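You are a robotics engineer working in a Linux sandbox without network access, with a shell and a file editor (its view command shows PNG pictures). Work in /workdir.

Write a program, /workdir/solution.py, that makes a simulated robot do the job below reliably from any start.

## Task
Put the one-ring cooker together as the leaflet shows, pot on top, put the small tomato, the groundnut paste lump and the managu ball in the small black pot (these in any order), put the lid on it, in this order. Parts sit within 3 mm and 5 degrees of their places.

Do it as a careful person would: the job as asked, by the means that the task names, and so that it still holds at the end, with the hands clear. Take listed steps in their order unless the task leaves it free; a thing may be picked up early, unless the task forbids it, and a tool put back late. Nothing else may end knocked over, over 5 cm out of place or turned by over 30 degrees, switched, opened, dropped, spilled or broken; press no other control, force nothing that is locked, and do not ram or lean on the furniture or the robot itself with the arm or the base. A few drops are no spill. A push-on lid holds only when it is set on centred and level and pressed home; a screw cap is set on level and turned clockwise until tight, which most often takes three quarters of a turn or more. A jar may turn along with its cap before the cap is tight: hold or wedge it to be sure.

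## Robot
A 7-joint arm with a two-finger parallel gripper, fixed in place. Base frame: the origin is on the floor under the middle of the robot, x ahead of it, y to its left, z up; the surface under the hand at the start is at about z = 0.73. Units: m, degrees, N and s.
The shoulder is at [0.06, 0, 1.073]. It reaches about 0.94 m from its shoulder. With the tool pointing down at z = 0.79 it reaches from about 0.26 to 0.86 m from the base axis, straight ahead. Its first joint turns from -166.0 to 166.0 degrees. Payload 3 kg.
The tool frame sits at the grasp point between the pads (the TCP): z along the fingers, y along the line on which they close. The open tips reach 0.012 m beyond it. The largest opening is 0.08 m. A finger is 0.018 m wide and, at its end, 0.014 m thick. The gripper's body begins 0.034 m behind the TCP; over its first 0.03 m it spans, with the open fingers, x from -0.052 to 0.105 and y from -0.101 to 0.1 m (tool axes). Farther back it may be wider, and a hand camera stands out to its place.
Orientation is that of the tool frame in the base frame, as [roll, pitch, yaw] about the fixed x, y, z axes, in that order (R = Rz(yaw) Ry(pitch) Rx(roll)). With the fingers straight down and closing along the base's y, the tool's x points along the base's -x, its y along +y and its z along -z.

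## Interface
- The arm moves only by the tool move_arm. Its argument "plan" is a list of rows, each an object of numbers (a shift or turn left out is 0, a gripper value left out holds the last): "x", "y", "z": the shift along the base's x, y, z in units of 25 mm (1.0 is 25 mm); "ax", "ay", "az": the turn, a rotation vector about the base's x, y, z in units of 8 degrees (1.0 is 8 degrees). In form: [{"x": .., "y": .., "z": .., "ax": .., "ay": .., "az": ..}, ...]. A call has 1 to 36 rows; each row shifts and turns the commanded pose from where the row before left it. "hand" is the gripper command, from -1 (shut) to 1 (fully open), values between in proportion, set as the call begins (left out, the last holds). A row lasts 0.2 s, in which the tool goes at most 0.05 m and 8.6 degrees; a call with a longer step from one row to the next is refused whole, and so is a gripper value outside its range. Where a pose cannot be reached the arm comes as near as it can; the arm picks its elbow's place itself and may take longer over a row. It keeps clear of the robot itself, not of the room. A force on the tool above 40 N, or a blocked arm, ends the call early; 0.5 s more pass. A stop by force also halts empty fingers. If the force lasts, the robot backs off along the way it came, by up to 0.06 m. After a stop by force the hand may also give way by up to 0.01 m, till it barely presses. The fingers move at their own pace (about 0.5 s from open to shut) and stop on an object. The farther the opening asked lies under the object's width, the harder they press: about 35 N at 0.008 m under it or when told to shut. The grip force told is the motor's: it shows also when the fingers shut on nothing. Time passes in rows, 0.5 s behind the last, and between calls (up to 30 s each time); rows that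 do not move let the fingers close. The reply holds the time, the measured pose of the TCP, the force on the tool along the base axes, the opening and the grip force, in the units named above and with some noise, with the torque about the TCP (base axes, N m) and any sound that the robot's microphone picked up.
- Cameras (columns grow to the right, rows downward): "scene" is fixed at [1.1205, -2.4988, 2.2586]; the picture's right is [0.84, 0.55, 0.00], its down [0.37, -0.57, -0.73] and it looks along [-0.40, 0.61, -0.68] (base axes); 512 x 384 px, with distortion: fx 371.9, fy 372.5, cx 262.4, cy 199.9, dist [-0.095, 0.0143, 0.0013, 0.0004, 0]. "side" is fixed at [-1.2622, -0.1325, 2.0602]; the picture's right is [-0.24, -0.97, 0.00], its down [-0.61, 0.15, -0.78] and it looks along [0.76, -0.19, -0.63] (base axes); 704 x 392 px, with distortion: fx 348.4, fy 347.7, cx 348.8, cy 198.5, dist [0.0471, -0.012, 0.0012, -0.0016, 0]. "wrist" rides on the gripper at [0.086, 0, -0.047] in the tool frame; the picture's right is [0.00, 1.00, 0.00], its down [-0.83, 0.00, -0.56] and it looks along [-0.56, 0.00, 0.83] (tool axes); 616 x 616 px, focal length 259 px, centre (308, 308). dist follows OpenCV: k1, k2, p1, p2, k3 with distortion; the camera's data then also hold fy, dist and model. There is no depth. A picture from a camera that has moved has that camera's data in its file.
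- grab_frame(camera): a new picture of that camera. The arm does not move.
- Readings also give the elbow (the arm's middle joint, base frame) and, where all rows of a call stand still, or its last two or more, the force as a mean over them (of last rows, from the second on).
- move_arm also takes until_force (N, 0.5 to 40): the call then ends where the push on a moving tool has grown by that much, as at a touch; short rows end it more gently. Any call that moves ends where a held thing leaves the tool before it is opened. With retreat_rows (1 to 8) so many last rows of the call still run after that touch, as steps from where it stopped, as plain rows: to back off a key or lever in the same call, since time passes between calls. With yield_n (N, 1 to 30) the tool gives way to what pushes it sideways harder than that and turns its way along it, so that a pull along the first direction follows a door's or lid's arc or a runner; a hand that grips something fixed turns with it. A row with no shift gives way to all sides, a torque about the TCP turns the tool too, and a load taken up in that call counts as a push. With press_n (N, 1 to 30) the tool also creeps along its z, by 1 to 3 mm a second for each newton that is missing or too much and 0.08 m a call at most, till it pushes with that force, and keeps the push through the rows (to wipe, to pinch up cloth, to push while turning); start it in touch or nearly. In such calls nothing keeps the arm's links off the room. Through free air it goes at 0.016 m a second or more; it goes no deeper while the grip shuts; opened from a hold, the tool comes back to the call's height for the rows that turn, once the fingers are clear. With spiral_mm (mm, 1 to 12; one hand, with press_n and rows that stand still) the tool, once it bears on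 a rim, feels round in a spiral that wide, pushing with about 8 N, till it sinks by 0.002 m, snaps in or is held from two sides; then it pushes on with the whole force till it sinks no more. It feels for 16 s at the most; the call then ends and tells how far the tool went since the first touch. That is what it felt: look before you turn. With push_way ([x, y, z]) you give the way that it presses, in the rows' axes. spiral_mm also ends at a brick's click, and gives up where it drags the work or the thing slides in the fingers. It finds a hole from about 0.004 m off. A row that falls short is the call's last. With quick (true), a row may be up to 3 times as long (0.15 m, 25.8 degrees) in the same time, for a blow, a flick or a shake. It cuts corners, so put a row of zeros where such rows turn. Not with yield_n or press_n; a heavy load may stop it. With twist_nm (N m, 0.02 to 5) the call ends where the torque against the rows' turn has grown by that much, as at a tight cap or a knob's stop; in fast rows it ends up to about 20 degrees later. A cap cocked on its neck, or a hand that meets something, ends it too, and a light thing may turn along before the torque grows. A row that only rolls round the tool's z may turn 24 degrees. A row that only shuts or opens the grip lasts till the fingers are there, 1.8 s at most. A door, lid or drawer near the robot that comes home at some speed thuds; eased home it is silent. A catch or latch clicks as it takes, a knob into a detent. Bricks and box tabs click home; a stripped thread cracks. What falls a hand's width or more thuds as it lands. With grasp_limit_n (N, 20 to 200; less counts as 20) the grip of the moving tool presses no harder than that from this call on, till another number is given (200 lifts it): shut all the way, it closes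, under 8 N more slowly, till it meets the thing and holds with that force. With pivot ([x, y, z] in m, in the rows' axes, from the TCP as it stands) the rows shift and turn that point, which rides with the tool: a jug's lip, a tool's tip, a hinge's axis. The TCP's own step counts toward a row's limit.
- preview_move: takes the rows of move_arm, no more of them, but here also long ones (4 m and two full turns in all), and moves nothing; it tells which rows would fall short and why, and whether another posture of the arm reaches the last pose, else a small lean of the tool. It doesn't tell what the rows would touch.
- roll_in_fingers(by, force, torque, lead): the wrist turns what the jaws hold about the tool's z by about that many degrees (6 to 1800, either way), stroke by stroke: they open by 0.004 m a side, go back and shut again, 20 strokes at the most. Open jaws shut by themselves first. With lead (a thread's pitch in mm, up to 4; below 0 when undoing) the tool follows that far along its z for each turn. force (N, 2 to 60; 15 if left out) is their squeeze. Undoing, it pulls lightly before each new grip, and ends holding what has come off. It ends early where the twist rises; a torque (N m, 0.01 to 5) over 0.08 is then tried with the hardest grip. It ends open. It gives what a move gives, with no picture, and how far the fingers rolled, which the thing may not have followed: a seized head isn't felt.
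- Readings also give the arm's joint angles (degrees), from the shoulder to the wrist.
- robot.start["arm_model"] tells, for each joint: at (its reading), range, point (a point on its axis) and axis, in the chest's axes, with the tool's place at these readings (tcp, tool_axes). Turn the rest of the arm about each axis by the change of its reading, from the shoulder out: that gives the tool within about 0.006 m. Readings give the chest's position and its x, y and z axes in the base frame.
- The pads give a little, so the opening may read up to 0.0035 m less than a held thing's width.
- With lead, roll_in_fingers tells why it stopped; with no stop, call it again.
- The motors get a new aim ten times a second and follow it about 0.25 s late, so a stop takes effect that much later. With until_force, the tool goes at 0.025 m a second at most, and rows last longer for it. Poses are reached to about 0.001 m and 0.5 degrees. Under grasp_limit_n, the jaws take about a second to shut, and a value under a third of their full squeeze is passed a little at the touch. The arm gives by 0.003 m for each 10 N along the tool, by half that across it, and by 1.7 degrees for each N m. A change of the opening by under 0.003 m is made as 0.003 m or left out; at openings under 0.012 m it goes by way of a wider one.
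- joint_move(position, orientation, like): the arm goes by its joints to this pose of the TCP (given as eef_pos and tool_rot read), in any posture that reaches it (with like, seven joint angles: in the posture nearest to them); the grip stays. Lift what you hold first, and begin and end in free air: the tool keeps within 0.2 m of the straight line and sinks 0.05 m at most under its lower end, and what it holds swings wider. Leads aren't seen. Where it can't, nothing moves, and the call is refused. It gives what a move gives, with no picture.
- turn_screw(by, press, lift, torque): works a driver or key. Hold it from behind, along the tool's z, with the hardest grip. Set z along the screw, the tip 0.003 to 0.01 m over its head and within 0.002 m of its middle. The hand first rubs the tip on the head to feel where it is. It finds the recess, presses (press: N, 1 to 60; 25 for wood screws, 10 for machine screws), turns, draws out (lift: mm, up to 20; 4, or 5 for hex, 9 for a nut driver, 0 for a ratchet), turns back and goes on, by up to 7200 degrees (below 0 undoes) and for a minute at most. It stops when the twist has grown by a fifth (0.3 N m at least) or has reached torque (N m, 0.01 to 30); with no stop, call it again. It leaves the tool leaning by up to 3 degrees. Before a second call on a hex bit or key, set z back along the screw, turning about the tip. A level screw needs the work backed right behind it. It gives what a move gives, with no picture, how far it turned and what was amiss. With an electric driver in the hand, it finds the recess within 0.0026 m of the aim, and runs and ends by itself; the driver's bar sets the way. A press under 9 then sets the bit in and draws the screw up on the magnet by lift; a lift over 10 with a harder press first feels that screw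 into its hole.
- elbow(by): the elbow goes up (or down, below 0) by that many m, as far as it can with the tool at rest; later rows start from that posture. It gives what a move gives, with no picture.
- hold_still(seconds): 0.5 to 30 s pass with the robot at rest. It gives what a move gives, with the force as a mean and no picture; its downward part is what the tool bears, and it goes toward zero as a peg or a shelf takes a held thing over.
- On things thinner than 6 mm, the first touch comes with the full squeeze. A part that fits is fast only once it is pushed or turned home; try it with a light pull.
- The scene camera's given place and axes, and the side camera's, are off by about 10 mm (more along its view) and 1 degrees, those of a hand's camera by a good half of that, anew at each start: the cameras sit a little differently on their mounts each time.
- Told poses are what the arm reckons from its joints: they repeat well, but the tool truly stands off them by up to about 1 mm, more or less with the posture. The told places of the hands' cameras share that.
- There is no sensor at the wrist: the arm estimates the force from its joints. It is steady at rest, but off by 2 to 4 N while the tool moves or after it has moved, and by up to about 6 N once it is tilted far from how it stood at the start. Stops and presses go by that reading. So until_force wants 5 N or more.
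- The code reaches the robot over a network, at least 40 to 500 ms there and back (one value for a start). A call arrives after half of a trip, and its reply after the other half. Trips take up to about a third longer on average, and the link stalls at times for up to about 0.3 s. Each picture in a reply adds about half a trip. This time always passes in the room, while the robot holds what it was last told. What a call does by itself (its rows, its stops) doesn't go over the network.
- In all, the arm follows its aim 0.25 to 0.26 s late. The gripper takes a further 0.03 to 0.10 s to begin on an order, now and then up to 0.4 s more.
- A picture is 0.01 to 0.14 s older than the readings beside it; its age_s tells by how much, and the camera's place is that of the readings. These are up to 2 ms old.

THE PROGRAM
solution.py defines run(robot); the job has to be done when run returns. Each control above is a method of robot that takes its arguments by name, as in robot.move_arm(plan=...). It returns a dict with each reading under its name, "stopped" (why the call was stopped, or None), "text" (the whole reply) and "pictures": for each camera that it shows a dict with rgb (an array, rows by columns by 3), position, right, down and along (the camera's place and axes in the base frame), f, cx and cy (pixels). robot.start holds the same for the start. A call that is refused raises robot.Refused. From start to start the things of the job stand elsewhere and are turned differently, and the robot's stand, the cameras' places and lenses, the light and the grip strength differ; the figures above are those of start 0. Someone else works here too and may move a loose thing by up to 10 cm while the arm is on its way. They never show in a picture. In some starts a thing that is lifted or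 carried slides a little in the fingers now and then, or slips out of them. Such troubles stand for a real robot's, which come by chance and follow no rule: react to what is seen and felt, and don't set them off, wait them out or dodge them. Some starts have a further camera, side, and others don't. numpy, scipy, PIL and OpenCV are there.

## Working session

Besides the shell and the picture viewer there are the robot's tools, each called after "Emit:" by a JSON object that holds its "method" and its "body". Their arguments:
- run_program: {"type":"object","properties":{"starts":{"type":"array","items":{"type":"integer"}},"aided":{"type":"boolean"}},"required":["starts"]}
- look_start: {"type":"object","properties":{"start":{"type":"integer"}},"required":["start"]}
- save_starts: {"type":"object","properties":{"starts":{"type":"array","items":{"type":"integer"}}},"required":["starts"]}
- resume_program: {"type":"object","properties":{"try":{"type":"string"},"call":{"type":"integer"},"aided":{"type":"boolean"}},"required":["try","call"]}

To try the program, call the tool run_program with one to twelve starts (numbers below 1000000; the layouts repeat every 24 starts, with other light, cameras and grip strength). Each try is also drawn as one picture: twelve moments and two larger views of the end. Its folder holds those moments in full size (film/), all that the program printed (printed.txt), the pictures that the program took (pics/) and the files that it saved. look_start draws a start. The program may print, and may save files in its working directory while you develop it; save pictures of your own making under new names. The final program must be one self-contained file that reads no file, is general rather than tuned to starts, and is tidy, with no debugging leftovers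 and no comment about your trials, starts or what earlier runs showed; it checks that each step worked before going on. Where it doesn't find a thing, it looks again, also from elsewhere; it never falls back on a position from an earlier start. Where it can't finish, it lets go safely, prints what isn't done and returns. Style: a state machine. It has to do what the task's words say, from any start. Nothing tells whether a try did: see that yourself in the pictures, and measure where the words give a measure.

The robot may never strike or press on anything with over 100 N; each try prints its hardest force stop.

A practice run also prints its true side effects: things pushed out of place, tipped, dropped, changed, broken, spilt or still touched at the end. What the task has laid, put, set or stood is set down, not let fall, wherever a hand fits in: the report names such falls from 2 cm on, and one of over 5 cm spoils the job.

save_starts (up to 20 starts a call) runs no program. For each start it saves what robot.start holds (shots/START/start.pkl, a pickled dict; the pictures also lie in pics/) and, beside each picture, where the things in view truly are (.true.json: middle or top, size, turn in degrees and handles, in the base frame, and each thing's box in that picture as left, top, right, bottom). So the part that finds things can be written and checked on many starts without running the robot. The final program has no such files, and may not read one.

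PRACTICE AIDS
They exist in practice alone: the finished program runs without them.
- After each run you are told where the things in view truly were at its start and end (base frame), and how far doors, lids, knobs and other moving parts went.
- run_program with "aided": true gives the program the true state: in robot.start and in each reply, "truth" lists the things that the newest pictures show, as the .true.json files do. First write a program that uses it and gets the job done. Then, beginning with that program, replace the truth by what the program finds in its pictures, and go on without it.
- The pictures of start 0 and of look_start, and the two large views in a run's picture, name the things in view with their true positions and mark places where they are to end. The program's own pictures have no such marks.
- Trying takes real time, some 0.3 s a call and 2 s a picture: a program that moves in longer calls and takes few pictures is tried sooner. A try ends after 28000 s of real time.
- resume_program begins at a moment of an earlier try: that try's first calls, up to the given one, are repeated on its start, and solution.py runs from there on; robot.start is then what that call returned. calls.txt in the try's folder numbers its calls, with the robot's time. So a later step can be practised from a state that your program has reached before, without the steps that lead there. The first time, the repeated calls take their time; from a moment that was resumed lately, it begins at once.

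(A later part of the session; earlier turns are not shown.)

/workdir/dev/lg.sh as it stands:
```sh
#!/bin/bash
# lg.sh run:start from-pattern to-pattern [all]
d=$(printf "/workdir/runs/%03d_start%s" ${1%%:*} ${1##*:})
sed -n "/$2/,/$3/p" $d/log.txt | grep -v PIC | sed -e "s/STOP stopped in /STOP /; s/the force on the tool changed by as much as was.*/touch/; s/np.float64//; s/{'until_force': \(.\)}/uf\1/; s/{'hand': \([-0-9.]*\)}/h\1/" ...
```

Emit:
{"method": "run_program", "body": {"starts": [132,133,134,135,136,137,138,139,140,141,142,143], "aided": true}}

```text
start 132: the program ran to its end; ended at 545 s after 278 calls; force stops 0; side effects: none; picture: runs/067_start132/film.png
truly, at the start (base frame, m): burner crown middle [0.665, -0.447, 0.74], turned -179.0 degrees; little burner cap middle [0.822, -0.42, 0.737], turned 158.0 degrees; square pan support middle [0.446, -0.191, 0.753], turned 138.0 degrees; small black pot middle [0.194, -0.592, 0.769], turned 163.0 degrees; small tomato middle [0.261, -0.271, 0.757], turned 31.0 degrees; pot top [0.194, -0.592, 0.734], turned 163.0 degrees; groundnut paste lump middle [0.292, -0.428, 0.755], turned -79.0 degrees; managu ball middle [0.277, -0.349, 0.758], turned -79.0 degrees; steel pot lid middle [0.391, -0.747, 0.75], turned -135.0 degrees; prep board middle [0.277, -0.35, 0.734], turned -79.0 degrees; one-ring cooker middle [0.515, -0.543, 0.769], turned -135.0 degrees
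truly, at the end (base frame, m): burner crown middle [0.516, -0.544, 0.802], turned -135.0 degrees; little burner cap middle [0.516, -0.545, 0.813], turned 128.0 degrees; square pan support middle [0.516, -0.545, 0.811], turned 135.0 degrees; small black pot middle [0.516, -0.545, 0.873], turned -135.0 degrees; small tomato middle [0.509, -0.511, 0.856], turned -49.0 degrees; pot top [0.516, -0.545, 0.838], turned -135.0 degrees; groundnut paste lump middle [0.55, -0.551, 0.855], turned -90.0 degrees; managu ball middle [0.497, -0.569, 0.858], turned -91.0 degrees; steel pot lid middle [0.516, -0.545, 0.926], turned -135.0 degrees; prep board middle [0.277, -0.35, 0.734], turned -79.0 degrees; one-ring cooker middle [0.515, -0.543, 0.769], turned -135.0 degrees
done 8 calls 278 {'APPROACH:burner cap': 2, 'SEARCH:burner cap': 1}

start 133: the program ran to its end; ended at 313 s after 100 calls; force stops 0; side effects: none; picture: runs/067_start133/film.png
truly, at the start (base frame, m): burner crown middle [0.839, 0.365, 0.74], turned -79.0 degrees; little burner cap middle [0.801, 0.459, 0.737], turned -50.0 degrees; square pan support middle [0.583, 0.425, 0.753], turned -112.0 degrees; small black pot middle [0.505, -0.059, 0.769], turned -13.0 degrees; small tomato middle [0.427, 0.111, 0.757], turned 155.0 degrees; pot top [0.505, -0.059, 0.734], turned -13.0 degrees; groundnut paste lump middle [0.539, 0.224, 0.755], turned 45.0 degrees; managu ball middle [0.483, 0.167, 0.758], turned 45.0 degrees; steel pot lid middle [0.769, -0.092, 0.75], turned 114.0 degrees; sugar pot lid middle [0.695, -0.39, 0.745], turned -90.0 degrees; prep board middle [0.483, 0.168, 0.734], turned 45.0 degrees
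truly, at the end (base frame, m): burner crown middle [0.75, 0.181, 0.802], turned -74.0 degrees; little burner cap middle [0.788, 0.539, 0.737], turned -49.0 degrees; square pan support middle [0.583, 0.425, 0.753], turned -112.0 degrees; small black pot middle [0.505, -0.059, 0.769], turned -13.0 degrees; small tomato middle [0.427, 0.111, 0.757], turned 155.0 degrees; groundnut paste lump middle [0.539, 0.224, 0.755], turned 45.0 degrees; managu ball middle [0.483, 0.167, 0.758], turned 45.0 degrees; steel pot lid middle [0.769, -0.092, 0.75], turned 114.0 degrees; prep board middle [0.483, 0.168, 0.734], turned 45.0 degrees
done 1 calls 100 {'APPROACH:burner crown': 2, 'NUDGE:burner crown': 1, 'APPROACH:burner cap': 10, 'SEARCH:burner cap': 9}

start 134: the program ran to its end; ended at 665 s after 316 calls; force stops 0; side effects: none; picture: runs/067_start134/film.png
truly, at the start (base frame, m): burner crown middle [0.825, 0.064, 0.74], turned 116.0 degrees; little burner cap middle [0.909, 0.198, 0.737], turned 72.0 degrees; square pan support middle [0.634, 0.109, 0.753], turned 81.0 degrees; small black pot middle [0.494, -0.364, 0.769], turned 65.0 degrees; small tomato middle [0.4, -0.055, 0.757], turned 111.0 degrees; pot top [0.494, -0.364, 0.734], turned 65.0 degrees; groundnut paste lump middle [0.56, -0.053, 0.755], turned 1.0 degrees; managu ball middle [0.479, -0.054, 0.758], turned 1.0 degrees; steel pot lid middle [0.796, -0.401, 0.75], turned -88.0 degrees
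truly, at the end (base frame, m): burner crown middle [0.75, -0.12, 0.802], turned 120.0 degrees; little burner cap middle [0.751, -0.12, 0.813], turned 43.0 degrees; square pan support middle [0.75, -0.12, 0.811], turned 90.0 degrees; small black pot middle [0.751, -0.12, 0.873], turned 90.0 degrees; small tomato middle [0.761, -0.149, 0.856], turned 45.0 degrees; pot top [0.751, -0.12, 0.838], turned 90.0 degrees; groundnut paste lump middle [0.778, -0.097, 0.855], turned 41.0 degrees; managu ball middle [0.721, -0.109, 0.858], turned 14.0 degrees; steel pot lid middle [0.751, -0.12, 0.926], turned -88.0 degrees; prep board middle [0.48, -0.054, 0.734], turned 1.0 degrees; one-ring cooker middle [0.748, -0.12, 0.769], turned -90.0 degrees
done 8 calls 316 {'APPROACH:burner cap': 2, 'NUDGE:burner cap': 1}

start 135: the program ran to its end; ended at 639 s after 314 calls; force stops 0; side effects: none; picture: runs/067_start135/film.png
truly, at the start (base frame, m): burner crown middle [0.795, 0.15, 0.74], turned 148.0 degrees; little burner cap middle [0.771, 0.286, 0.737], turned -57.0 degrees; square pan support middle [0.479, 0.243, 0.753], turned 42.0 degrees; small black pot middle [0.447, -0.234, 0.769], turned -175.0 degrees; small tomato middle [0.416, -0.066, 0.757], turned 161.0 degrees; pot top [0.447, -0.234, 0.734], turned -175.0 degrees; groundnut paste lump middle [0.518, 0.057, 0.755], turned 51.0 degrees; managu ball middle [0.466, -0.006, 0.758], turned 51.0 degrees; steel pot lid middle [0.745, -0.261, 0.75], turned -94.0 degrees; prep board middle [0.467, -0.005, 0.734], turned 51.0 degrees; one-ring cooker middle [0.748, -0.02, 0.769], turned -90.0 degrees
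truly, at the end (base frame, m): burner crown middle [0.749, -0.019, 0.802], turned 150.0 degrees; little burner cap middle [0.75, -0.02, 0.813], turned 152.0 degrees; square pan support middle [0.75, -0.02, 0.811], turned 0.0 degrees; small black pot middle [0.75, -0.021, 0.873], turned -90.0 degrees; small tomato middle [0.778, -0.006, 0.856], turned -169.0 degrees; pot top [0.75, -0.021, 0.838], turned -90.0 degrees; groundnut paste lump middle [0.723, -0.005, 0.855], turned 20.0 degrees; managu ball middle [0.754, -0.056, 0.858], turned -48.0 degrees; steel pot lid middle [0.75, -0.021, 0.926], turned -94.0 degrees; prep board middle [0.467, -0.005, 0.734], turned 51.0 degrees; one-ring cooker middle [0.748, -0.02, 0.769], turned -90.0 degrees
done 8 calls 314 {'CARRY:burner cap': 3, 'RECOVER:burner cap': 2}

start 136: the program ran to its end; ended at 217 s after 85 calls; force stops 0; side effects: none; picture: runs/067_start136/film.png
truly, at the start (base frame, m): burner crown middle [0.847, 0.049, 0.74], turned -25.0 degrees; little burner cap middle [0.912, 0.191, 0.737], turned 77.0 degrees; square pan support middle [0.587, 0.081, 0.753], turned 70.0 degrees; small black pot middle [0.56, -0.441, 0.769], turned -60.0 degrees; small tomato middle [0.602, -0.097, 0.757], turned -10.0 degrees; groundnut paste lump middle [0.521, -0.234, 0.755], turned -120.0 degrees; managu ball middle [0.562, -0.165, 0.758], turned -120.0 degrees; steel pot lid middle [0.796, -0.382, 0.75], turned -89.0 degrees; prep board middle [0.562, -0.166, 0.734], turned -120.0 degrees; one-ring cooker middle [0.798, -0.17, 0.769], turned -90.0 degrees; crank grip middle [0.705, 0.24, 0.758], turned -90.0 degrees; upper burr middle [0.615, 0.265, 0.74], turned -90.0 degrees
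truly, at the end (base frame, m): burner crown middle [0.8, -0.17, 0.802], turned -16.0 degrees; little burner cap middle [0.912, 0.191, 0.737], turned 77.0 degrees; square pan support middle [0.587, 0.081, 0.753], turned 70.0 degrees; small black pot middle [0.56, -0.441, 0.769], turned -60.0 degrees; small tomato middle [0.602, -0.097, 0.757], turned -10.0 degrees; groundnut paste lump middle [0.521, -0.234, 0.755], turned -120.0 degrees; managu ball middle [0.562, -0.165, 0.758], turned -120.0 degrees; steel pot lid middle [0.796, -0.382, 0.75], turned -89.0 degrees; upper burr middle [0.615, 0.265, 0.74], turned -90.0 degrees; crank grip middle [0.705, 0.24, 0.758], turned -90.0 degrees
done 1 calls 85 {'APPROACH:burner crown': 2, 'APPROACH:burner cap': 9, 'SEARCH:burner cap': 9}

start 137: the program ran to its end; ended at 754 s after 384 calls; force stops 0; side effects: none; picture: runs/067_start137/film.png
truly, at the start (base frame, m): burner crown middle [0.792, 0.428, 0.74], turned 14.0 degrees; little burner cap middle [0.772, 0.312, 0.737], turned -23.0 degrees; square pan support middle [0.587, 0.348, 0.753], turned 94.0 degrees; small black pot middle [0.455, -0.204, 0.769], turned 101.0 degrees; small tomato middle [0.539, 0.171, 0.757], turned 24.0 degrees; groundnut paste lump middle [0.551, 0.012, 0.755], turned -86.0 degrees; managu ball middle [0.545, 0.092, 0.758], turned -86.0 degrees; steel pot lid middle [0.77, -0.206, 0.75], turned 66.0 degrees; upper burr middle [0.565, 0.515, 0.74], turned -90.0 degrees; crank grip middle [0.655, 0.49, 0.758], turned -90.0 degrees; lower burr middle [0.565, 0.605, 0.737], turned -90.0 degrees; spacer collar middle [0.655, 0.555, 0.745], turned -90.0 degrees; feed worm middle [0.655, 0.618, 0.747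], turned -90.0 degrees
truly, at the end (base frame, m): burner crown middle [0.75, 0.079, 0.802], turned -14.0 degrees; little burner cap middle [0.751, 0.08, 0.813], turned -23.0 degrees; square pan support middle [0.75, 0.08, 0.811], turned 90.0 degrees; small black pot middle [0.75, 0.08, 0.873], turned 90.0 degrees; small tomato middle [0.72, 0.091, 0.857], turned 0.0 degrees; pot top [0.75, 0.08, 0.838], turned 90.0 degrees; groundnut paste lump middle [0.761, 0.054, 0.855], turned -155.0 degrees; managu ball middle [0.774, 0.109, 0.858], turned -156.0 degrees; steel pot lid middle [0.749, 0.08, 0.926], turned 66.0 degrees; prep board middle [0.546, 0.091, 0.734], turned -86.0 degrees; one-ring cooker middle [0.748, 0.08, 0.769], turned -90.0 degrees
done 8 calls 384 {'APPROACH:managu ball': 2, 'RECOVER:managu ball': 1}

start 138: the program ran to its end; ended at 562 s after 293 calls; force stops 0; side effects: none; picture: runs/067_start138/film.png
truly, at the start (base frame, m): burner crown middle [0.567, 0.548, 0.74], turned 37.0 degrees; little burner cap middle [0.524, 0.731, 0.737], turned -97.0 degrees; square pan support middle [0.367, 0.482, 0.753], turned 80.0 degrees; small black pot middle [0.697, 0.093, 0.769], turned -138.0 degrees; small tomato middle [0.521, 0.351, 0.757], turned -18.0 degrees; pot top [0.697, 0.093, 0.734], turned -138.0 degrees; groundnut paste lump middle [0.422, 0.225, 0.755], turned -128.0 degrees; managu ball middle [0.472, 0.289, 0.758], turned -128.0 degrees; steel pot lid middle [0.867, 0.316, 0.75], turned -37.0 degrees; crank grip middle [0.329, 0.668, 0.758], turned -45.0 degrees; upper burr middle [0.247, 0.622, 0.74], turned -45.0 degrees; prep board middle [0.471, 0.288, 0.734], turned -128.0 degrees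; spacer collar middle [0.283, 0.714, 0.745], turned -45.0 degrees; spindle cap middle [0.387, 0.716, 0.74], turned -45.0 degrees; lower burr middle [0.184, 0.686, 0.737], turned -45.0 degrees
truly, at the end (base frame, m): burner crown middle [0.686, 0.445, 0.802], turned 118.0 degrees; little burner cap middle [0.686, 0.446, 0.813], turned -142.0 degrees; square pan support middle [0.686, 0.445, 0.811], turned 45.0 degrees; small black pot middle [0.686, 0.445, 0.873], turned -45.0 degrees; small tomato middle [0.713, 0.419, 0.856], turned 92.0 degrees; pot top [0.686, 0.445, 0.838], turned -45.0 degrees; groundnut paste lump middle [0.695, 0.474, 0.855], turned -58.0 degrees; managu ball middle [0.658, 0.431, 0.858], turned -108.0 degrees; steel pot lid middle [0.685, 0.445, 0.926], turned -52.0 degrees; prep board middle [0.471, 0.288, 0.734], turned -128.0 degrees
done 8 calls 293 {'CARRY:burner crown': 2, 'RECOVER:burner crown': 1, 'APPROACH:pan support': 2}

start 139: the program ran to its end; ended at 595 s after 325 calls; force stops 0; side effects: none; picture: runs/067_start139/film.png
truly, at the start (base frame, m): burner crown middle [0.499, 0.651, 0.74], turned 138.0 degrees; little burner cap middle [0.402, 0.739, 0.737], turned -176.0 degrees; square pan support middle [0.295, 0.546, 0.753], turned -52.0 degrees; small black pot middle [0.657, 0.203, 0.769], turned -148.0 degrees; small tomato middle [0.445, 0.242, 0.757], turned -130.0 degrees; groundnut paste lump middle [0.365, 0.38, 0.755], turned 120.0 degrees; managu ball middle [0.405, 0.31, 0.758], turned 120.0 degrees; steel pot lid middle [0.817, 0.376, 0.75], turned -51.0 degrees; prep board middle [0.405, 0.311, 0.734], turned 120.0 degrees; upper burr middle [0.177, 0.693, 0.74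], turned -45.0 degrees; crank grip middle [0.258, 0.739, 0.758], turned -45.0 degrees
truly, at the end (base frame, m): square pan support middle [0.615, 0.517, 0.811], turned -45.0 degrees; small black pot middle [0.615, 0.517, 0.873], turned -45.0 degrees; small tomato middle [0.608, 0.549, 0.856], turned -26.0 degrees; pot top [0.615, 0.517, 0.838], turned -45.0 degrees; managu ball middle [0.596, 0.493, 0.858], turned -161.0 degrees; steel pot lid middle [0.615, 0.517, 0.926], turned -66.0 degrees; prep board middle [0.404, 0.311, 0.734], turned 120.0 degrees
done 8 calls 325 {'CARRY:burner cap': 3, 'RECOVER:burner cap': 2}

start 140: the program ran to its end; ended at 658 s after 314 calls; force stops 0; side effects: none; picture: runs/067_start140/film.png
truly, at the start (base frame, m): burner crown middle [0.687, 0.291, 0.74], turned 147.0 degrees; little burner cap middle [0.793, 0.352, 0.737], turned 59.0 degrees; square pan support middle [0.463, 0.347, 0.753], turned 118.0 degrees; small black pot middle [0.553, -0.189, 0.769], turned -53.0 degrees; small tomato middle [0.542, 0.158, 0.757], turned 30.0 degrees; groundnut paste lump middle [0.57, 0.001, 0.755], turned -80.0 degrees; managu ball middle [0.556, 0.081, 0.758], turned -80.0 degrees; steel pot lid middle [0.796, -0.149, 0.75], turned -94.0 degrees; upper burr middle [0.565, 0.515, 0.74], turned -90.0 degrees; crank grip middle [0.655, 0.49, 0.758], turned -90.0 degrees; lower burr middle [0.565, 0.605, 0.737], turned -90.0 degrees
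truly, at the end (base frame, m): burner crown middle [0.75, 0.08, 0.802], turned 150.0 degrees; little burner cap middle [0.751, 0.08, 0.813], turned 58.0 degrees; square pan support middle [0.75, 0.08, 0.811], turned 90.0 degrees; small black pot middle [0.75, 0.08, 0.873], turned -90.0 degrees; small tomato middle [0.714, 0.093, 0.856], turned 10.0 degrees; pot top [0.75, 0.08, 0.838], turned -90.0 degrees; groundnut paste lump middle [0.761, 0.111, 0.855], turned -19.0 degrees; managu ball middle [0.763, 0.061, 0.858], turned -84.0 degrees; steel pot lid middle [0.75, 0.08, 0.926], turned -94.0 degrees; prep board middle [0.556, 0.08, 0.734], turned -80.0 degrees; one-ring cooker middle [0.748, 0.08, 0.769], turned -90.0 degrees
done 8 calls 314 {'APPROACH:managu ball': 2, 'RECOVER:managu ball': 1}

start 141: the program ran to its end; ended at 185 s after 88 calls; force stops 0; side effects: none; picture: runs/067_start141/film.png
truly, at the start (base frame, m): burner crown middle [0.747, 0.103, 0.74], turned -81.0 degrees; little burner cap middle [0.882, 0.238, 0.737], turned -147.0 degrees; square pan support middle [0.593, 0.102, 0.753], turned -172.0 degrees; small black pot middle [0.54, -0.41, 0.769], turned 27.0 degrees; small tomato middle [0.559, -0.106, 0.757], turned -49.0 degrees; pot top [0.54, -0.41, 0.734], turned 27.0 degrees; groundnut paste lump middle [0.409, -0.162, 0.755], turned -159.0 degrees; managu ball middle [0.485, -0.134, 0.758], turned -159.0 degrees; steel pot lid middle [0.785, -0.39, 0.75], turned -88.0 degrees; prep board middle [0.484, -0.134, 0.734], turned -159.0 degrees; one-ring cooker middle [0.748, -0.12, 0.769], turned -90.0 degrees
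truly, at the end (base frame, m): burner crown middle [0.751, -0.12, 0.802], turned -105.0 degrees; little burner cap middle [0.882, 0.238, 0.737], turned -147.0 degrees; square pan support middle [0.59, 0.102, 0.753], turned -172.0 degrees; small black pot middle [0.54, -0.41, 0.769], turned 27.0 degrees; small tomato middle [0.559, -0.106, 0.757], turned -49.0 degrees; pot top [0.54, -0.41, 0.734], turned 27.0 degrees; groundnut paste lump middle [0.409, -0.162, 0.755], turned -159.0 degrees; managu ball middle [0.485, -0.134, 0.758], turned -159.0 degrees; steel pot lid middle [0.785, -0.39, 0.75], turned -88.0 degrees; crank grip middle [0.655, 0.29, 0.758], turned -90.0 degrees; upper burr middle [0.565, 0.315, 0.74], turned -90.0 degrees
done 1 calls 88 {'APPROACH:burner cap': 5, 'NUDGE:burner cap': 5}

start 142: the program ran to its end; ended at 607 s after 323 calls; force stops 0; side effects: none; picture: runs/067_start142/film.png
truly, at the start (base frame, m): burner crown middle [0.802, 0.169, 0.74], turned 13.0 degrees; little burner cap middle [0.876, 0.263, 0.737], turned -110.0 degrees; square pan support middle [0.539, 0.237, 0.753], turned -143.0 degrees; small black pot middle [0.51, -0.288, 0.769], turned 151.0 degrees; small tomato middle [0.523, 0.063, 0.757], turned 20.0 degrees; pot top [0.51, -0.288, 0.734], turned 151.0 degrees; groundnut paste lump middle [0.523, -0.097, 0.755], turned -90.0 degrees; managu ball middle [0.523, -0.016, 0.758], turned -90.0 degrees; steel pot lid middle [0.776, -0.258, 0.75], turned -103.0 degrees; prep board middle [0.523, -0.017, 0.734], turned -90.0 degrees; one-ring cooker middle [0.748, -0.02, 0.769], turned -90.0 degrees
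truly, at the end (base frame, m): burner crown middle [0.75, -0.02, 0.802], turned 15.0 degrees; little burner cap middle [0.75, -0.02, 0.813], turned -125.0 degrees; square pan support middle [0.751, -0.021, 0.811], turned -180.0 degrees; small black pot middle [0.75, -0.02, 0.873], turned 90.0 degrees; small tomato middle [0.745, -0.051, 0.857], turned 100.0 degrees; pot top [0.75, -0.02, 0.838], turned 90.0 degrees; groundnut paste lump middle [0.723, 0.003, 0.855], turned -158.0 degrees; managu ball middle [0.78, -0.008, 0.858], turned -126.0 degrees; steel pot lid middle [0.751, -0.02, 0.926], turned -103.0 degrees; prep board middle [0.523, -0.017, 0.734], turned -90.0 degrees; one-ring cooker middle [0.748, -0.02, 0.769], turned -90.0 degrees
done 8 calls 323 {'APPROACH:burner cap': 2, 'CARRY:burner cap': 2, 'RECOVER:burner cap': 1, 'SEARCH:burner cap': 1, 'APPROACH:pan support': 2, 'APPROACH:groundnut paste': 2, 'RECOVER:groundnut paste': 1}

start 143: the program ran to its end; ended at 572 s after 310 calls; force stops 0; side effects: none; picture: runs/067_start143/film.png
truly, at the start (base frame, m): burner crown middle [0.49, 0.382, 0.74], turned 150.0 degrees; little burner cap middle [0.515, 0.73, 0.737], turned 157.0 degrees; square pan support middle [0.353, 0.611, 0.753], turned -39.0 degrees; small black pot middle [0.613, 0.118, 0.769], turned 101.0 degrees; small tomato middle [0.266, 0.431, 0.757], turned 71.0 degrees; pot top [0.613, 0.118, 0.734], turned 101.0 degrees; groundnut paste lump middle [0.39, 0.33, 0.755], turned -39.0 degrees; managu ball middle [0.328, 0.381, 0.758], turned -39.0 degrees; steel pot lid middle [0.788, 0.312, 0.75], turned -61.0 degrees; prep board middle [0.329, 0.38, 0.734], turned -39.0 degrees; one-ring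 cooker middle [0.614, 0.515, 0.769], turned -45.0 degrees
truly, at the end (base frame, m): burner crown middle [0.615, 0.515, 0.802], turned -150.0 degrees; little burner cap middle [0.616, 0.516, 0.813], turned -98.0 degrees; square pan support middle [0.616, 0.515, 0.811], turned -45.0 degrees; small black pot middle [0.616, 0.515, 0.873], turned 135.0 degrees; small tomato middle [0.61, 0.48, 0.857], turned 152.0 degrees; pot top [0.616, 0.515, 0.838], turned 135.0 degrees; groundnut paste lump middle [0.662, 0.525, 0.855], turned -34.0 degrees; managu ball middle [0.592, 0.534, 0.858], turned 1.0 degrees; steel pot lid middle [0.617, 0.515, 0.926], turned -60.0 degrees; prep board middle [0.329, 0.38, 0.734], turned -39.0 degrees
done 8 calls 310 {'APPROACH:burner cap': 2, 'CARRY:burner cap': 3, 'VERIFY:burner cap': 2, 'RECOVER:burner cap': 1}
```

```bash
cd /workdir/dev; for s in 141 136 133; do echo "######## $s"; ./lg.sh 67:$s "== choose burner cap" "ZZZ" | grep -v "^  #.*elbow" | head -48; done
```

```text
######## 141
== choose burner cap -> APPROACH cpu0.0
   plan ([16.234, 0.85, 0.76, 216.0, 55.0, 7.0], 3.69, array([-0.05196152, -0.03      ,  0.        ])) cpu0.7
  #43 106.0s n32 h-1.0 [0.8769, 0.2373, 0.8583] s200 p54.9 r7.2 w0.0 g32.7 F[-0.6, -4.2, 1.1]   el66 
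  #44 107.2s n0 {'by': 0.2} [0.8767, 0.2373, 0.8581] s200 p54.9 r7.2 w0.0 g32.6 F[-0.3, -3.2, 1.6]   el59 
   track burner cap True [0.884, 0.2397, 0.73] y-0.0 t0.0 0.86/43 c0.98 err[2.0, 1.7, 0.5] dy-3.0 tt0
  #46 109.2s n6 h-1.0 [0.8801, 0.2387, 0.7992] s200 p54.9 r7.2 w0.0 g32.8 F[-0.8, -2.7, 1.5]   el71 
   track burner cap True [0.8841, 0.2392, 0.73] y-0.0 t0.0 0.80/46 c0.99 err[2.1, 1.2, 0.5] dy-3.0 tt0
== approach burner cap -> NUDGE cpu1.3
  #48 111.7s n8 {'until_force': 12} [0.8798, 0.2385, 0.772] s200 p54.9 r7.2 w0.0 g32.4 F[-1.1, -3.2, 3.4]   el75 
  #49 115.9s n23 uf5 [0.8851, 0.2362, 0.7676] s200 p55.6 r6.5 w0.0 g32.1 F[-2.5, -3.0, 1.8] STOP row 19: the arm was blocked (hand on something outside); th STOP the
  #50 117.3s n4 {'press_n': 7} [0.8871, 0.2362, 0.7693] s200 p56.0 r6.3 w0.0 g32.6 F[-2.0, -2.2, 2.3]  STOP the wrist leant on something, up to 29 N el79 
  #51 119.2s n7  [0.885, 0.236, 0.8111] s200 p55.6 r6.7 w0.0 g32.8 F[-1.2, -2.2, 1.5]  STOP the wrist leant on something, up to 28 N el72 
== nudge burner cap -> APPROACH cpu0.0
   plan ([16.152, 0.855, 0.76, 216.0, 55.0, 7.0], 3.69, array([-0.05196152, -0.03      ,  0.        ])) cpu0.8
  #52 121.8s n6 h-1.0 [0.8817, 0.2381, 0.8597] s200 p55.2 r7.0 w0.0 g32.4 F[0.2, -2.0, 0.4]   el65 
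   track burner cap True [0.8845, 0.2394, 0.73] y-0.0 t0.0 0.81/36 c0.95 err[2.5, 1.4, 0.5] dy-3.0 tt0
  #54 124.0s n7 h-1.0 [0.8801, 0.2384, 0.7989] s200 p54.6 r6.9 w0.0 g32.8 F[-1.6, -2.7, 2.4]   el72 
   locate burner cap False
   track burner cap True [0.8849, 0.238, 0.73] y-0.0 t0.0 0.70/47 c0.97 err[2.9, -0.0, 0.5] dy-3.0 tt0
== approach burner cap -> NUDGE cpu1.3
  #56 126.5s n8 {'until_force': 12} [0.8809, 0.2374, 0.7719] s200 p54.7 r7.3 w0.0 g32.6 F[-0.1, -2.1, 0.6]   el77 
  #57 130.8s n23 uf5 [0.8874, 0.2347, 0.7675] s200 p55.7 r6.5 w0.0 g32.5 F[-0.6, -2.5, 2.8] STOP row 19: the arm was blocked (hand on something outside); th STOP the
  #58 132.1s n4 {'press_n': 7} [0.8884, 0.2343, 0.7678] s200 p56.1 r6.3 w0.0 g32.3 F[-0.4, -3.1, 3.3]  STOP the wrist leant on something, up to 20 N el80 
  #59 134.1s n7  [0.8868, 0.2354, 0.813] s200 p55.6 r6.7 w0.0 g32.7 F[-0.4, -1.0, 1.7]  STOP the wrist leant on something, up to 19 N el73 
== nudge burner cap -> APPROACH cpu0.0
   plan ([16.055, 0.854, 0.76, 216.0, 55.0, 7.0], 3.7, array([-0.05196152, -0.03      ,  0.        ])) cpu0.7
  #60 136.6s n6 h-1.0 [0.8813, 0.2358, 0.8587] s200 p55.3 r7.0 w0.0 g32.6 F[-1.1, -2.6, 1.8]   el66 
   track burner cap True [0.8855, 0.2383, 0.73] y-0.0 t0.0 0.89/38 c0.94 err[3.5, 0.3, 0.5] dy-3.0 tt0
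  #62 138.6s n6 h-1.0 [0.8806, 0.2381, 0.7993] s200 p54.5 r6.9 w0.0 g32.0 F[-1.1, -2.1, 2.4]   el72 
   track burner cap True [0.8846, 0.2375, 0.73] y-0.0 t0.0 0.76/45 c0.98 err[2.6, -0.5, 0.5] dy-3.0 tt0
== approach burner cap -> NUDGE cpu1.1
  #64 141.1s n8 {'until_force': 12} [0.8812, 0.2372, 0.7723] s200 p55.0 r7.0 w0.0 g32.2 F[-1.3, -2.3, 1.8]   el78 
  #65 142.3s n3  [0.8806, 0.2359, 0.7712] s200 p55.0 r7.0 w0.0 g32.2 F[-0.6, -1.1, 2.4]   el77 
  #66 143.4s n3  [0.8805, 0.2369, 0.7722] s200 p55.0 r7.0 w0.0 g32.1 F[-0.2, -1.7, 1.2]   el77 
  #67 144.6s n3  [0.8804, 0.2368, 0.7711] s200 p55.0 r7.0 w0.0 g32.2 F[-0.6, -0.9, 1.8]   el78 
  #68 148.6s n23 uf5 [0.8866, 0.2327, 0.7679] s201 p55.9 r6.4 w0.0 g32.9 F[-0.6, -1.9, 2.9] STOP row 18: the arm was blocked (hand on something outside); th STOP the
  #69 150.0s n4 {'press_n': 7} [0.8886, 0.2311, 0.7681] s201 p56.2 r6.1 w0.0 g32.7 F[-0.8, -2.3, 1.5]  STOP the wrist leant on something, up to 19 N el81 
  #70 152.0s n7  [0.8865, 0.232, 0.8126] s201 p55.7 r6.3 w0.0 g32.0 F[-1.6, -2.1, -0.2]  STOP the wrist leant on something, up to 19 N el73 
== nudge burner cap -> APPROACH cpu0.0
   plan ([15.933, 0.854, 0.76, 216.0, 55.0, 7.0], 3.7, array([-0.07794229, -0.045     ,  0.        ])) cpu0.8
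  #71 154.5s n6 h-1.0 [0.8819, 0.235, 0.8597] s200 p55.0 r7.0 w0.0 g32.7 F[-1.1, -3.1, -0.2]   el66 
   track burner cap True [0.8857, 0.2354, 0.73] y-0.0 t0.0 0.82/39 c0.88 err[3.7, -2.6, 0.5] dy-3.0 tt0
  #73 156.8s n7 h-1.0 [0.8817, 0.2355, 0.799] s200 p54.9 r7.0 w0.0 g32.3 F[-0.3, -1.8, 3.9]   el73 
   track burner cap True [0.8844, 0.2364, 0.73] y-0.0 t0.0 0.93/44 c0.97 err[2.4, -1.6, 0.5] dy-3.0 tt0
== approach burner cap -> NUDGE cpu1.2
  #75 159.2s n8 {'until_force': 12} [0.881, 0.2347, 0.7721] s200 p54.9 r7.0 w0.0 g32.5 F[0.0, -3.0, 2.9]   el77 
  #76 160.4s n3  [0.8798, 0.2358, 0.7708] s200 p54.9 r7.0 w0.0 g32.5 F[0.7, -2.2, 2.2]   el77 
  #77 161.6s n3  [0.8795, 0.2357, 0.7719] s200 p54.9 r7.0 w0.0 g32.3 F[-0.3, -2.1, 0.6]   el78 
######## 136
== choose burner cap -> APPROACH cpu0.0
   plan None cpu0.6
== approach burner cap -> SEARCH cpu0.6
  #46 119.0s n15  [0.8151, 0.1693, 0.9859] s-0 p0.2 r-0.1 w0.0722 g0.0 F[-0.4, 0.3, 0.8]    
  #48 127.0s n32  [0.8848, 0.192, 1.0465] s164 p30.0 r0.4 w0.0722 g0.0 F[0.1, 0.9, -0.3]    
  #49 128.6s n0 {'by': 0.2} [0.8851, 0.1917, 1.0474] s164 p30.0 r0.5 w0.0722 g0.1 F[-0.1, 1.4, 0.4]   el0 
  #50 130.4s n5  [0.8849, 0.1924, 1.0051] s164 p29.9 r-0.1 w0.0722 g0.0 F[0.2, 1.8, 1.1]    
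   locate burner cap True [0.9124, 0.191, 0.73] y-0.0 t0.0 0.92/102 c0.95 err[0.4, 0.0, 0.5] dy-2.0 tt0
== search burner cap -> APPROACH cpu0.9
   plan None cpu0.6
== approach burner cap -> SEARCH cpu0.6
  #52 133.5s n3  [0.8849, 0.1924, 1.0053] s164 p29.9 r-0.1 w0.0722 g0.0 F[0.2, 1.8, 1.0]    
  #54 141.2s n30  [0.8148, 0.1681, 0.9872] s0 p0.3 r-0.0 w0.0722 g0.1 F[1.4, 0.2, 1.5]    
  #55 142.3s n0 {'by': 0.2} [0.8148, 0.1682, 0.987] s0 p0.3 r-0.0 w0.0722 g0.1 F[1.4, 0.2, 1.5]   el-15 
   locate burner cap True [0.9123, 0.191, 0.73] y-0.0 t0.0 0.93/102 c0.94 err[0.3, -0.0, 0.5] dy-2.0 tt0
== search burner cap -> APPROACH cpu0.8
   plan None cpu0.6
== approach burner cap -> SEARCH cpu0.6
  #57 145.4s n3  [0.8141, 0.1697, 0.9857] s0 p-0.1 r0.3 w0.0722 g0.0 F[1.9, -0.8, 1.0]    
  #59 153.2s n31  [0.8852, 0.1915, 1.0054] s165 p30.0 r-0.3 w0.0722 g0.1 F[-0.5, 0.1, -0.3]    
   locate burner cap True [0.9124, 0.191, 0.73] y-0.0 t0.0 0.95/102 c0.95 err[0.4, -0.0, 0.5] dy-2.0 tt0
== search burner cap -> APPROACH cpu0.6
   plan None cpu0.5
== approach burner cap -> SEARCH cpu0.5
  #61 156.1s n3  [0.8855, 0.1926, 1.0052] s164 p30.0 r-0.3 w0.0722 g0.1 F[0.0, 0.4, -0.8]    
  #63 163.9s n31  [0.8142, 0.1694, 0.9861] s-0 p-0.1 r0.3 w0.0722 g0.0 F[1.2, 0.0, 1.1]    
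  #64 165.1s n0 {'by': 0.2} [0.8141, 0.1694, 0.9861] s-0 p-0.1 r0.3 w0.0722 g0.1 F[1.2, 0.0, 1.0]   el-16 
   locate burner cap True [0.9125, 0.191, 0.73] y-0.0 t0.0 0.92/102 c0.94 err[0.5, 0.0, 0.5] dy-2.0 tt0
== search burner cap -> APPROACH cpu0.8
   plan None cpu0.7
== approach burner cap -> SEARCH cpu0.7
  #66 168.4s n3  [0.8152, 0.1691, 0.9861] s-0 p0.3 r-0.0 w0.0722 g0.1 F[0.8, 0.4, 0.8]    
  #68 176.0s n30  [0.8843, 0.1921, 1.0045] s165 p29.9 r-0.4 w0.0722 g0.0 F[-0.3, -1.2, 1.3]    
   locate burner cap True [0.9128, 0.1911, 0.73] y-0.0 t0.0 0.93/102 c0.95 err[0.8, 0.1, 0.5] dy-2.0 tt0
== search burner cap -> APPROACH cpu0.7
   plan None cpu0.5
== approach burner cap -> SEARCH cpu0.5
  #70 178.9s n3  [0.8857, 0.1924, 1.0055] s165 p30.1 r0.2 w0.0722 g0.1 F[0.2, -0.1, 1.2]    
  #72 186.8s n31  [0.8149, 0.1692, 0.9863] s0 p0.0 r-0.1 w0.0722 g0.0 F[-0.4, 0.7, 1.0]    
  #73 188.0s n0 {'by': 0.2} [0.8149, 0.1692, 0.9862] s0 p0.0 r-0.1 w0.0722 g0.0 F[-0.4, 0.7, 1.1]   el-15 
   locate burner cap True [0.9126, 0.1911, 0.73] y0.0 t0.0 0.93/102 c0.93 err[0.6, 0.1, 0.5] dy-2.0 tt0
== search burner cap -> APPROACH cpu0.6
   plan None cpu0.5
== approach burner cap -> SEARCH cpu0.5
  #75 190.8s n3  [0.8145, 0.1691, 0.9857] s0 p-0.0 r-0.1 w0.0722 g0.1 F[0.0, 0.6, 1.3]    
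  #77 198.5s n30  [0.8853, 0.1931, 1.0073] s164 p30.2 r0.4 w0.0722 g0.1 F[0.9, 0.6, 1.6]    
   locate burner cap True [0.9126, 0.191, 0.73] y-0.0 t0.0 0.91/102 c0.94 err[0.6, -0.0, 0.5] dy-2.0 tt0
== search burner cap -> APPROACH cpu0.7
######## 133
== choose burner cap -> APPROACH cpu0.0
   plan ([31.772, 0.868, 0.75, 210.0, 36.0, -0.0], 1.08, None) cpu0.2
  #55 159.6s n36 h0.8 [0.7991, 0.4528, 0.8492] s175 p35.3 r-0.1 w0.072 g0.1 F[1.0, -1.6, -0.7]    
  #56 161.2s n3 h0.8 [0.7992, 0.457, 0.8487] s178 p36.0 r0.2 w0.072 g0.2 F[0.8, -0.9, -0.1]    
  #57 162.7s n0 {'by': 0.2} [0.7992, 0.4568, 0.8489] s178 p36.0 r0.2 w0.072 g0.1 F[-0.1, -1.7, -0.2]   el4 
   locate burner cap True [0.787, 0.5385, 0.73] y0.0 t0.0 0.82/91 c0.97 err[-1.0, -0.5, 0.5] dy4.0 tt0
   track burner cap True [0.787, 0.5385, 0.73] y0.0 t0.0 0.82/91 c0.97 err[-1.0, -0.5, 0.5] dy4.0 tt0
== approach burner cap -> APPROACH cpu0.6
   plan None cpu0.3
== approach burner cap -> SEARCH cpu0.3
  #59 166.9s n10  [0.7661, 0.5226, 1.0051] s180 p30.0 r-0.5 w0.072 g0.2 F[2.1, 0.8, -1.1]    
  #61 175.1s n32  [0.6628, 0.4463, 1.07] s0 p0.2 r0.2 w0.072 g0.1 F[1.0, 0.1, 0.9]    
  #62 176.4s n0 {'by': 0.2} [0.6628, 0.4463, 1.0699] s0 p0.2 r0.2 w0.072 g0.1 F[0.7, 0.1, 0.8]   el-13 
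   locate burner cap True [0.7867, 0.5388, 0.73] y-0.0 t0.0 0.98/91 c0.98 err[-1.3, -0.2, 0.5] dy4.0 tt0
== search burner cap -> APPROACH cpu0.8
   plan None cpu0.4
== approach burner cap -> SEARCH cpu0.4
  #64 185.2s n32  [0.7663, 0.5226, 1.006] s180 p29.7 r-0.0 w0.072 g0.0 F[1.7, -2.2, 0.0]    
  #66 193.5s n32  [0.662, 0.4461, 1.0678] s-0 p0.0 r-0.2 w0.072 g0.1 F[2.6, -0.3, 0.9]    
  #67 194.7s n0 {'by': 0.2} [0.662, 0.4461, 1.0676] s-0 p0.0 r-0.2 w0.072 g0.0 F[2.7, -0.6, 0.7]   el-14 
   locate burner cap True [0.7868, 0.5392, 0.73] y0.0 t0.0 0.99/91 c0.96 err[-1.2, 0.2, 0.5] dy4.0 tt0
== search burner cap -> APPROACH cpu0.7
   plan None cpu0.3
== approach burner cap -> SEARCH cpu0.3
  #69 203.7s n33  [0.7662, 0.5233, 1.0062] s180 p30.3 r0.1 w0.072 g0.0 F[1.4, -0.8, 0.8]    
  #71 212.0s n33  [0.6625, 0.4459, 1.0674] s0 p-0.3 r-0.3 w0.072 g0.2 F[1.3, -0.6, 1.6]    
  #72 213.3s n0 {'by': 0.2} [0.6624, 0.4459, 1.0673] s0 p-0.3 r-0.3 w0.072 g0.1 F[1.3, -0.5, 1.8]   el-13 
   locate burner cap True [0.7867, 0.5391, 0.73] y-0.0 t0.0 0.99/91 c0.97 err[-1.3, 0.1, 0.5] dy4.0 tt0
== search burner cap -> APPROACH cpu0.8
   plan None cpu0.4
== approach burner cap -> SEARCH cpu0.4
  #74 222.4s n33  [0.7662, 0.5232, 1.0066] s180 p30.2 r0.2 w0.072 g0.2 F[0.6, 0.7, 0.0]    
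  #76 230.8s n33  [0.6628, 0.4458, 1.0675] s0 p-0.0 r0.0 w0.072 g0.0 F[1.3, -0.2, 1.9]    
  #77 232.1s n0 {'by': 0.2} [0.6628, 0.4458, 1.0674] s0 p-0.0 r0.0 w0.072 g0.0 F[1.2, 0.0, 1.8]   el-14 
   locate burner cap True [0.7867, 0.539, 0.73] y-0.0 t0.0 0.98/91 c0.96 err[-1.3, 0.0, 0.5] dy4.0 tt0
== search burner cap -> APPROACH cpu0.7
   plan None cpu0.4
== approach burner cap -> SEARCH cpu0.4
  #79 240.8s n32  [0.7657, 0.5232, 1.0058] s180 p29.9 r-0.1 w0.072 g0.1 F[1.1, -0.9, -0.4]    
  #81 249.1s n32  [0.662, 0.4457, 1.0674] s0 p0.2 r-0.1 w0.072 g0.2 F[0.6, 0.1, 0.6]    
  #82 250.3s n0 {'by': 0.2} [0.662, 0.4457, 1.0673] s0 p0.2 r-0.1 w0.072 g0.2 F[0.5, -0.1, 0.7]   el-14 
   locate burner cap True [0.7867, 0.5391, 0.73] y0.0 t0.0 0.98/91 c0.97 err[-1.3, 0.1, 0.5] dy4.0 tt0
== search burner cap -> APPROACH cpu0.9
   plan None cpu0.4
== approach burner cap -> SEARCH cpu0.4
  #84 259.4s n32  [0.7672, 0.5241, 1.0058] s180 p30.0 r0.3 w0.072 g0.0 F[0.8, -1.6, 1.2]    
  #86 267.5s n32  [0.6622, 0.4456, 1.0672] s0 p-0.3 r-0.2 w0.072 g0.0 F[1.1, -1.3, 1.1]    
  #87 268.8s n0 {'by': 0.2} [0.6622, 0.4455, 1.0671] s0 p-0.2 r-0.2 w0.072 g0.0 F[1.2, -1.2, 1.4]   el-14 
```

View /workdir/runs/067_start136/film.png

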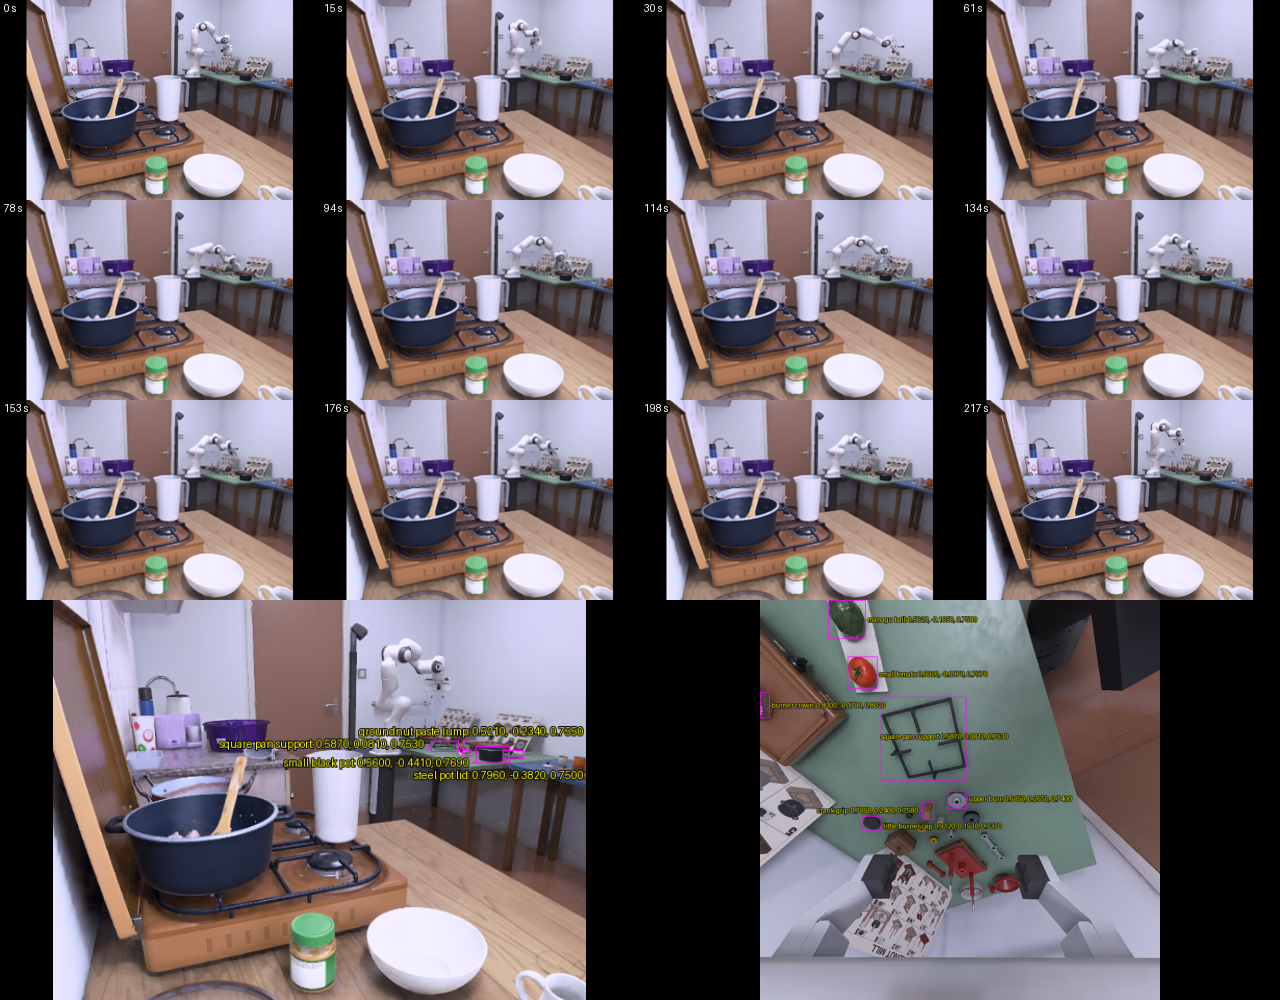

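```bash
cd /workdir/dev; for s in 27:112 27:117 27:109 27:110 67:134; do echo "######## $s"; ./lg.sh $s "== choose burner cap" "== grasp" | grep -E "plan|track|==" | head -8; done; cat t_mc.py; ls ../runs | tail -30 | tr '\n' ' '
```

```text
######## 27:112
== choose burner cap -> APPROACH cpu0.0
   plan ([12.263, 0.866, 0.762, 210.0, 45.0, 14.0], 4.15, array([-0.07794229, -0.045     ,  0.        ])) cpu0.6
   track burner cap True [0.9121, 0.1903, 0.73] y0.0 t0.0 0.88/50 c0.99 err[0.1, -0.7, 0.5] dy-2.0 tt0
   track burner cap True [0.9159, 0.1911, 0.73] y-0.0 t0.0 0.72/53 c0.98 err[3.9, 0.1, 0.5] dy-2.0 tt0
== approach burner cap -> NUDGE cpu1.1
== nudge burner cap -> APPROACH cpu0.0
   plan ([10.552, 0.792, 0.749, 70.0, -15.0, -0.0], 0.0, None) cpu1.4
   track burner cap True [0.8344, 0.145, 0.73] y0.0 t0.0 0.95/79 c0.98 err[0.4, -1.0, 0.5] dy-1.0 tt0
######## 27:117
== choose burner cap -> APPROACH cpu0.0
   plan ([16.151, 0.85, 0.762, 75.0, -15.0, 14.0], 1.79, array([-0.03      , -0.05196152,  0.        ])) cpu0.6
   track burner cap True [0.8805, 0.2383, 0.73] y0.0 t0.0 0.93/85 c0.99 err[-1.5, 0.3, 0.5] dy-3.0 tt0
   track burner cap True [0.8807, 0.2377, 0.73] y0.0 t0.0 0.93/68 c0.98 err[-1.3, -0.3, 0.5] dy-3.0 tt0
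== approach burner cap -> NUDGE cpu1.2
== nudge burner cap -> APPROACH cpu0.0
   plan ([13.228, 0.811, 0.749, 0.0, -15.0, 0.0], 0.0, None) cpu1.3
   track burner cap True [0.8746, 0.2238, 0.73] y0.0 t0.0 0.94/78 c0.98 err[-1.4, -0.2, 0.5] dy-7.0 tt0
######## 27:109
######## 27:110
== choose burner cap -> APPROACH cpu0.0
   plan ([13.159, 0.865, 0.76, 180.0, 35.0, -0.0], 2.69, array([-0.05196152, -0.03      ,  0.        ])) cpu0.5
   track burner cap True [0.9093, 0.1969, 0.73] y-0.0 t0.0 0.95/63 c0.97 err[0.3, -1.1, 0.5] dy3.0 tt0
   track burner cap True [0.9607, 0.1776, 0.73] y0.0 t0.0 0.77/87 c0.99 err[0.7, -0.4, 0.5] dy3.0 tt0
== approach burner cap -> APPROACH cpu1.2
   plan None cpu0.3
== approach burner cap -> SEARCH cpu0.3
== search burner cap -> APPROACH cpu0.3
######## 67:134
== choose burner cap -> APPROACH cpu0.0
   plan ([13.155, 0.871, 0.76, 180.0, 35.0, -0.0], 6.02, array([-6.00000000e-02,  7.34788079e-18,  0.00000000e+00])) cpu0.6
   track burner cap True [0.9075, 0.1984, 0.73] y0.0 t0.0 0.82/55 c0.98 err[-1.5, 0.4, 0.5] dy3.0 tt0
   track burner cap True [0.9074, 0.1984, 0.73] y0.0 t0.0 0.80/51 c0.99 err[-1.6, 0.4, 0.5] dy3.0 tt0
== approach burner cap -> NUDGE cpu1.4
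== nudge burner cap -> APPROACH cpu0.0
   plan ([14.165, 0.81, 0.75, 190.0, 29.0, -0.0], 0.99, None) cpu0.9
   track burner cap True [0.8494, 0.1991, 0.73] y-0.0 t0.0 0.90/86 c0.96 err[-1.6, 0.1, 0.5] dy3.0 tt0
from lib import *
rng=np.random.default_rng(1)
kinds=[KINDS[k] for k in sys.argv[1].split(',')]; N=int(sys.argv[2])
for s in sys.argv[3:]:
    r=Run(s); o=[]
    for k in kinds:
        j=r.job()
        for p in JOB[:JOB.index(k)]:
            j.poses[p]=seat(p,j.poses,0) if p not in FOODS else level([*j.poses[POT].p[:2],j.poses[POT].p[2]+POT_FLOOR])
        j.kind=k; home=j.poses[k]; te=j.terrain(k); bad=[]; drags=0; n=0
        for _ in range(300):
            d=rng.uniform(0.05,0.1)*unit(rng.uniform(0,360)); p=home.moved(d)
            if te.shortfall(p(underside(k)))[2]>0: continue
            n+=1; j.poses[k]=p
            for step in range(4):
                w=j.plan()
                if w is None or w.drag is None: break
                j.poses[k]=j.poses[k].moved(w.drag); drags+=step==0
            if w is None or w.drag is not None: bad.append((np.round(p.p[:2],3).tolist(),round(gap(p.p,SHOULDER),3)))
            if n==N: break
        o.append(f"{k.name[-5:]} r{gap(home.p,SHOULDER):.2f} drag{drags}/{n} bad{bad}")
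    print(s,' | '.join(o),flush=True)
057_start130 057_start131 058_start122 059_start122 060_start122 061_start122 061_start123 062_start121 062_start122 062_start123 062_start129 063_start121 063_start122 063_start123 063_start129 064_start128 065_start128 066_start128 067_start132 067_start133 067_start134 067_start135 067_start136 067_start137 067_start138 067_start139 067_start140 067_start141 067_start142 067_start143 sed: can't read /workdir/runs/027_start109/log.txt: No such file or directory
```

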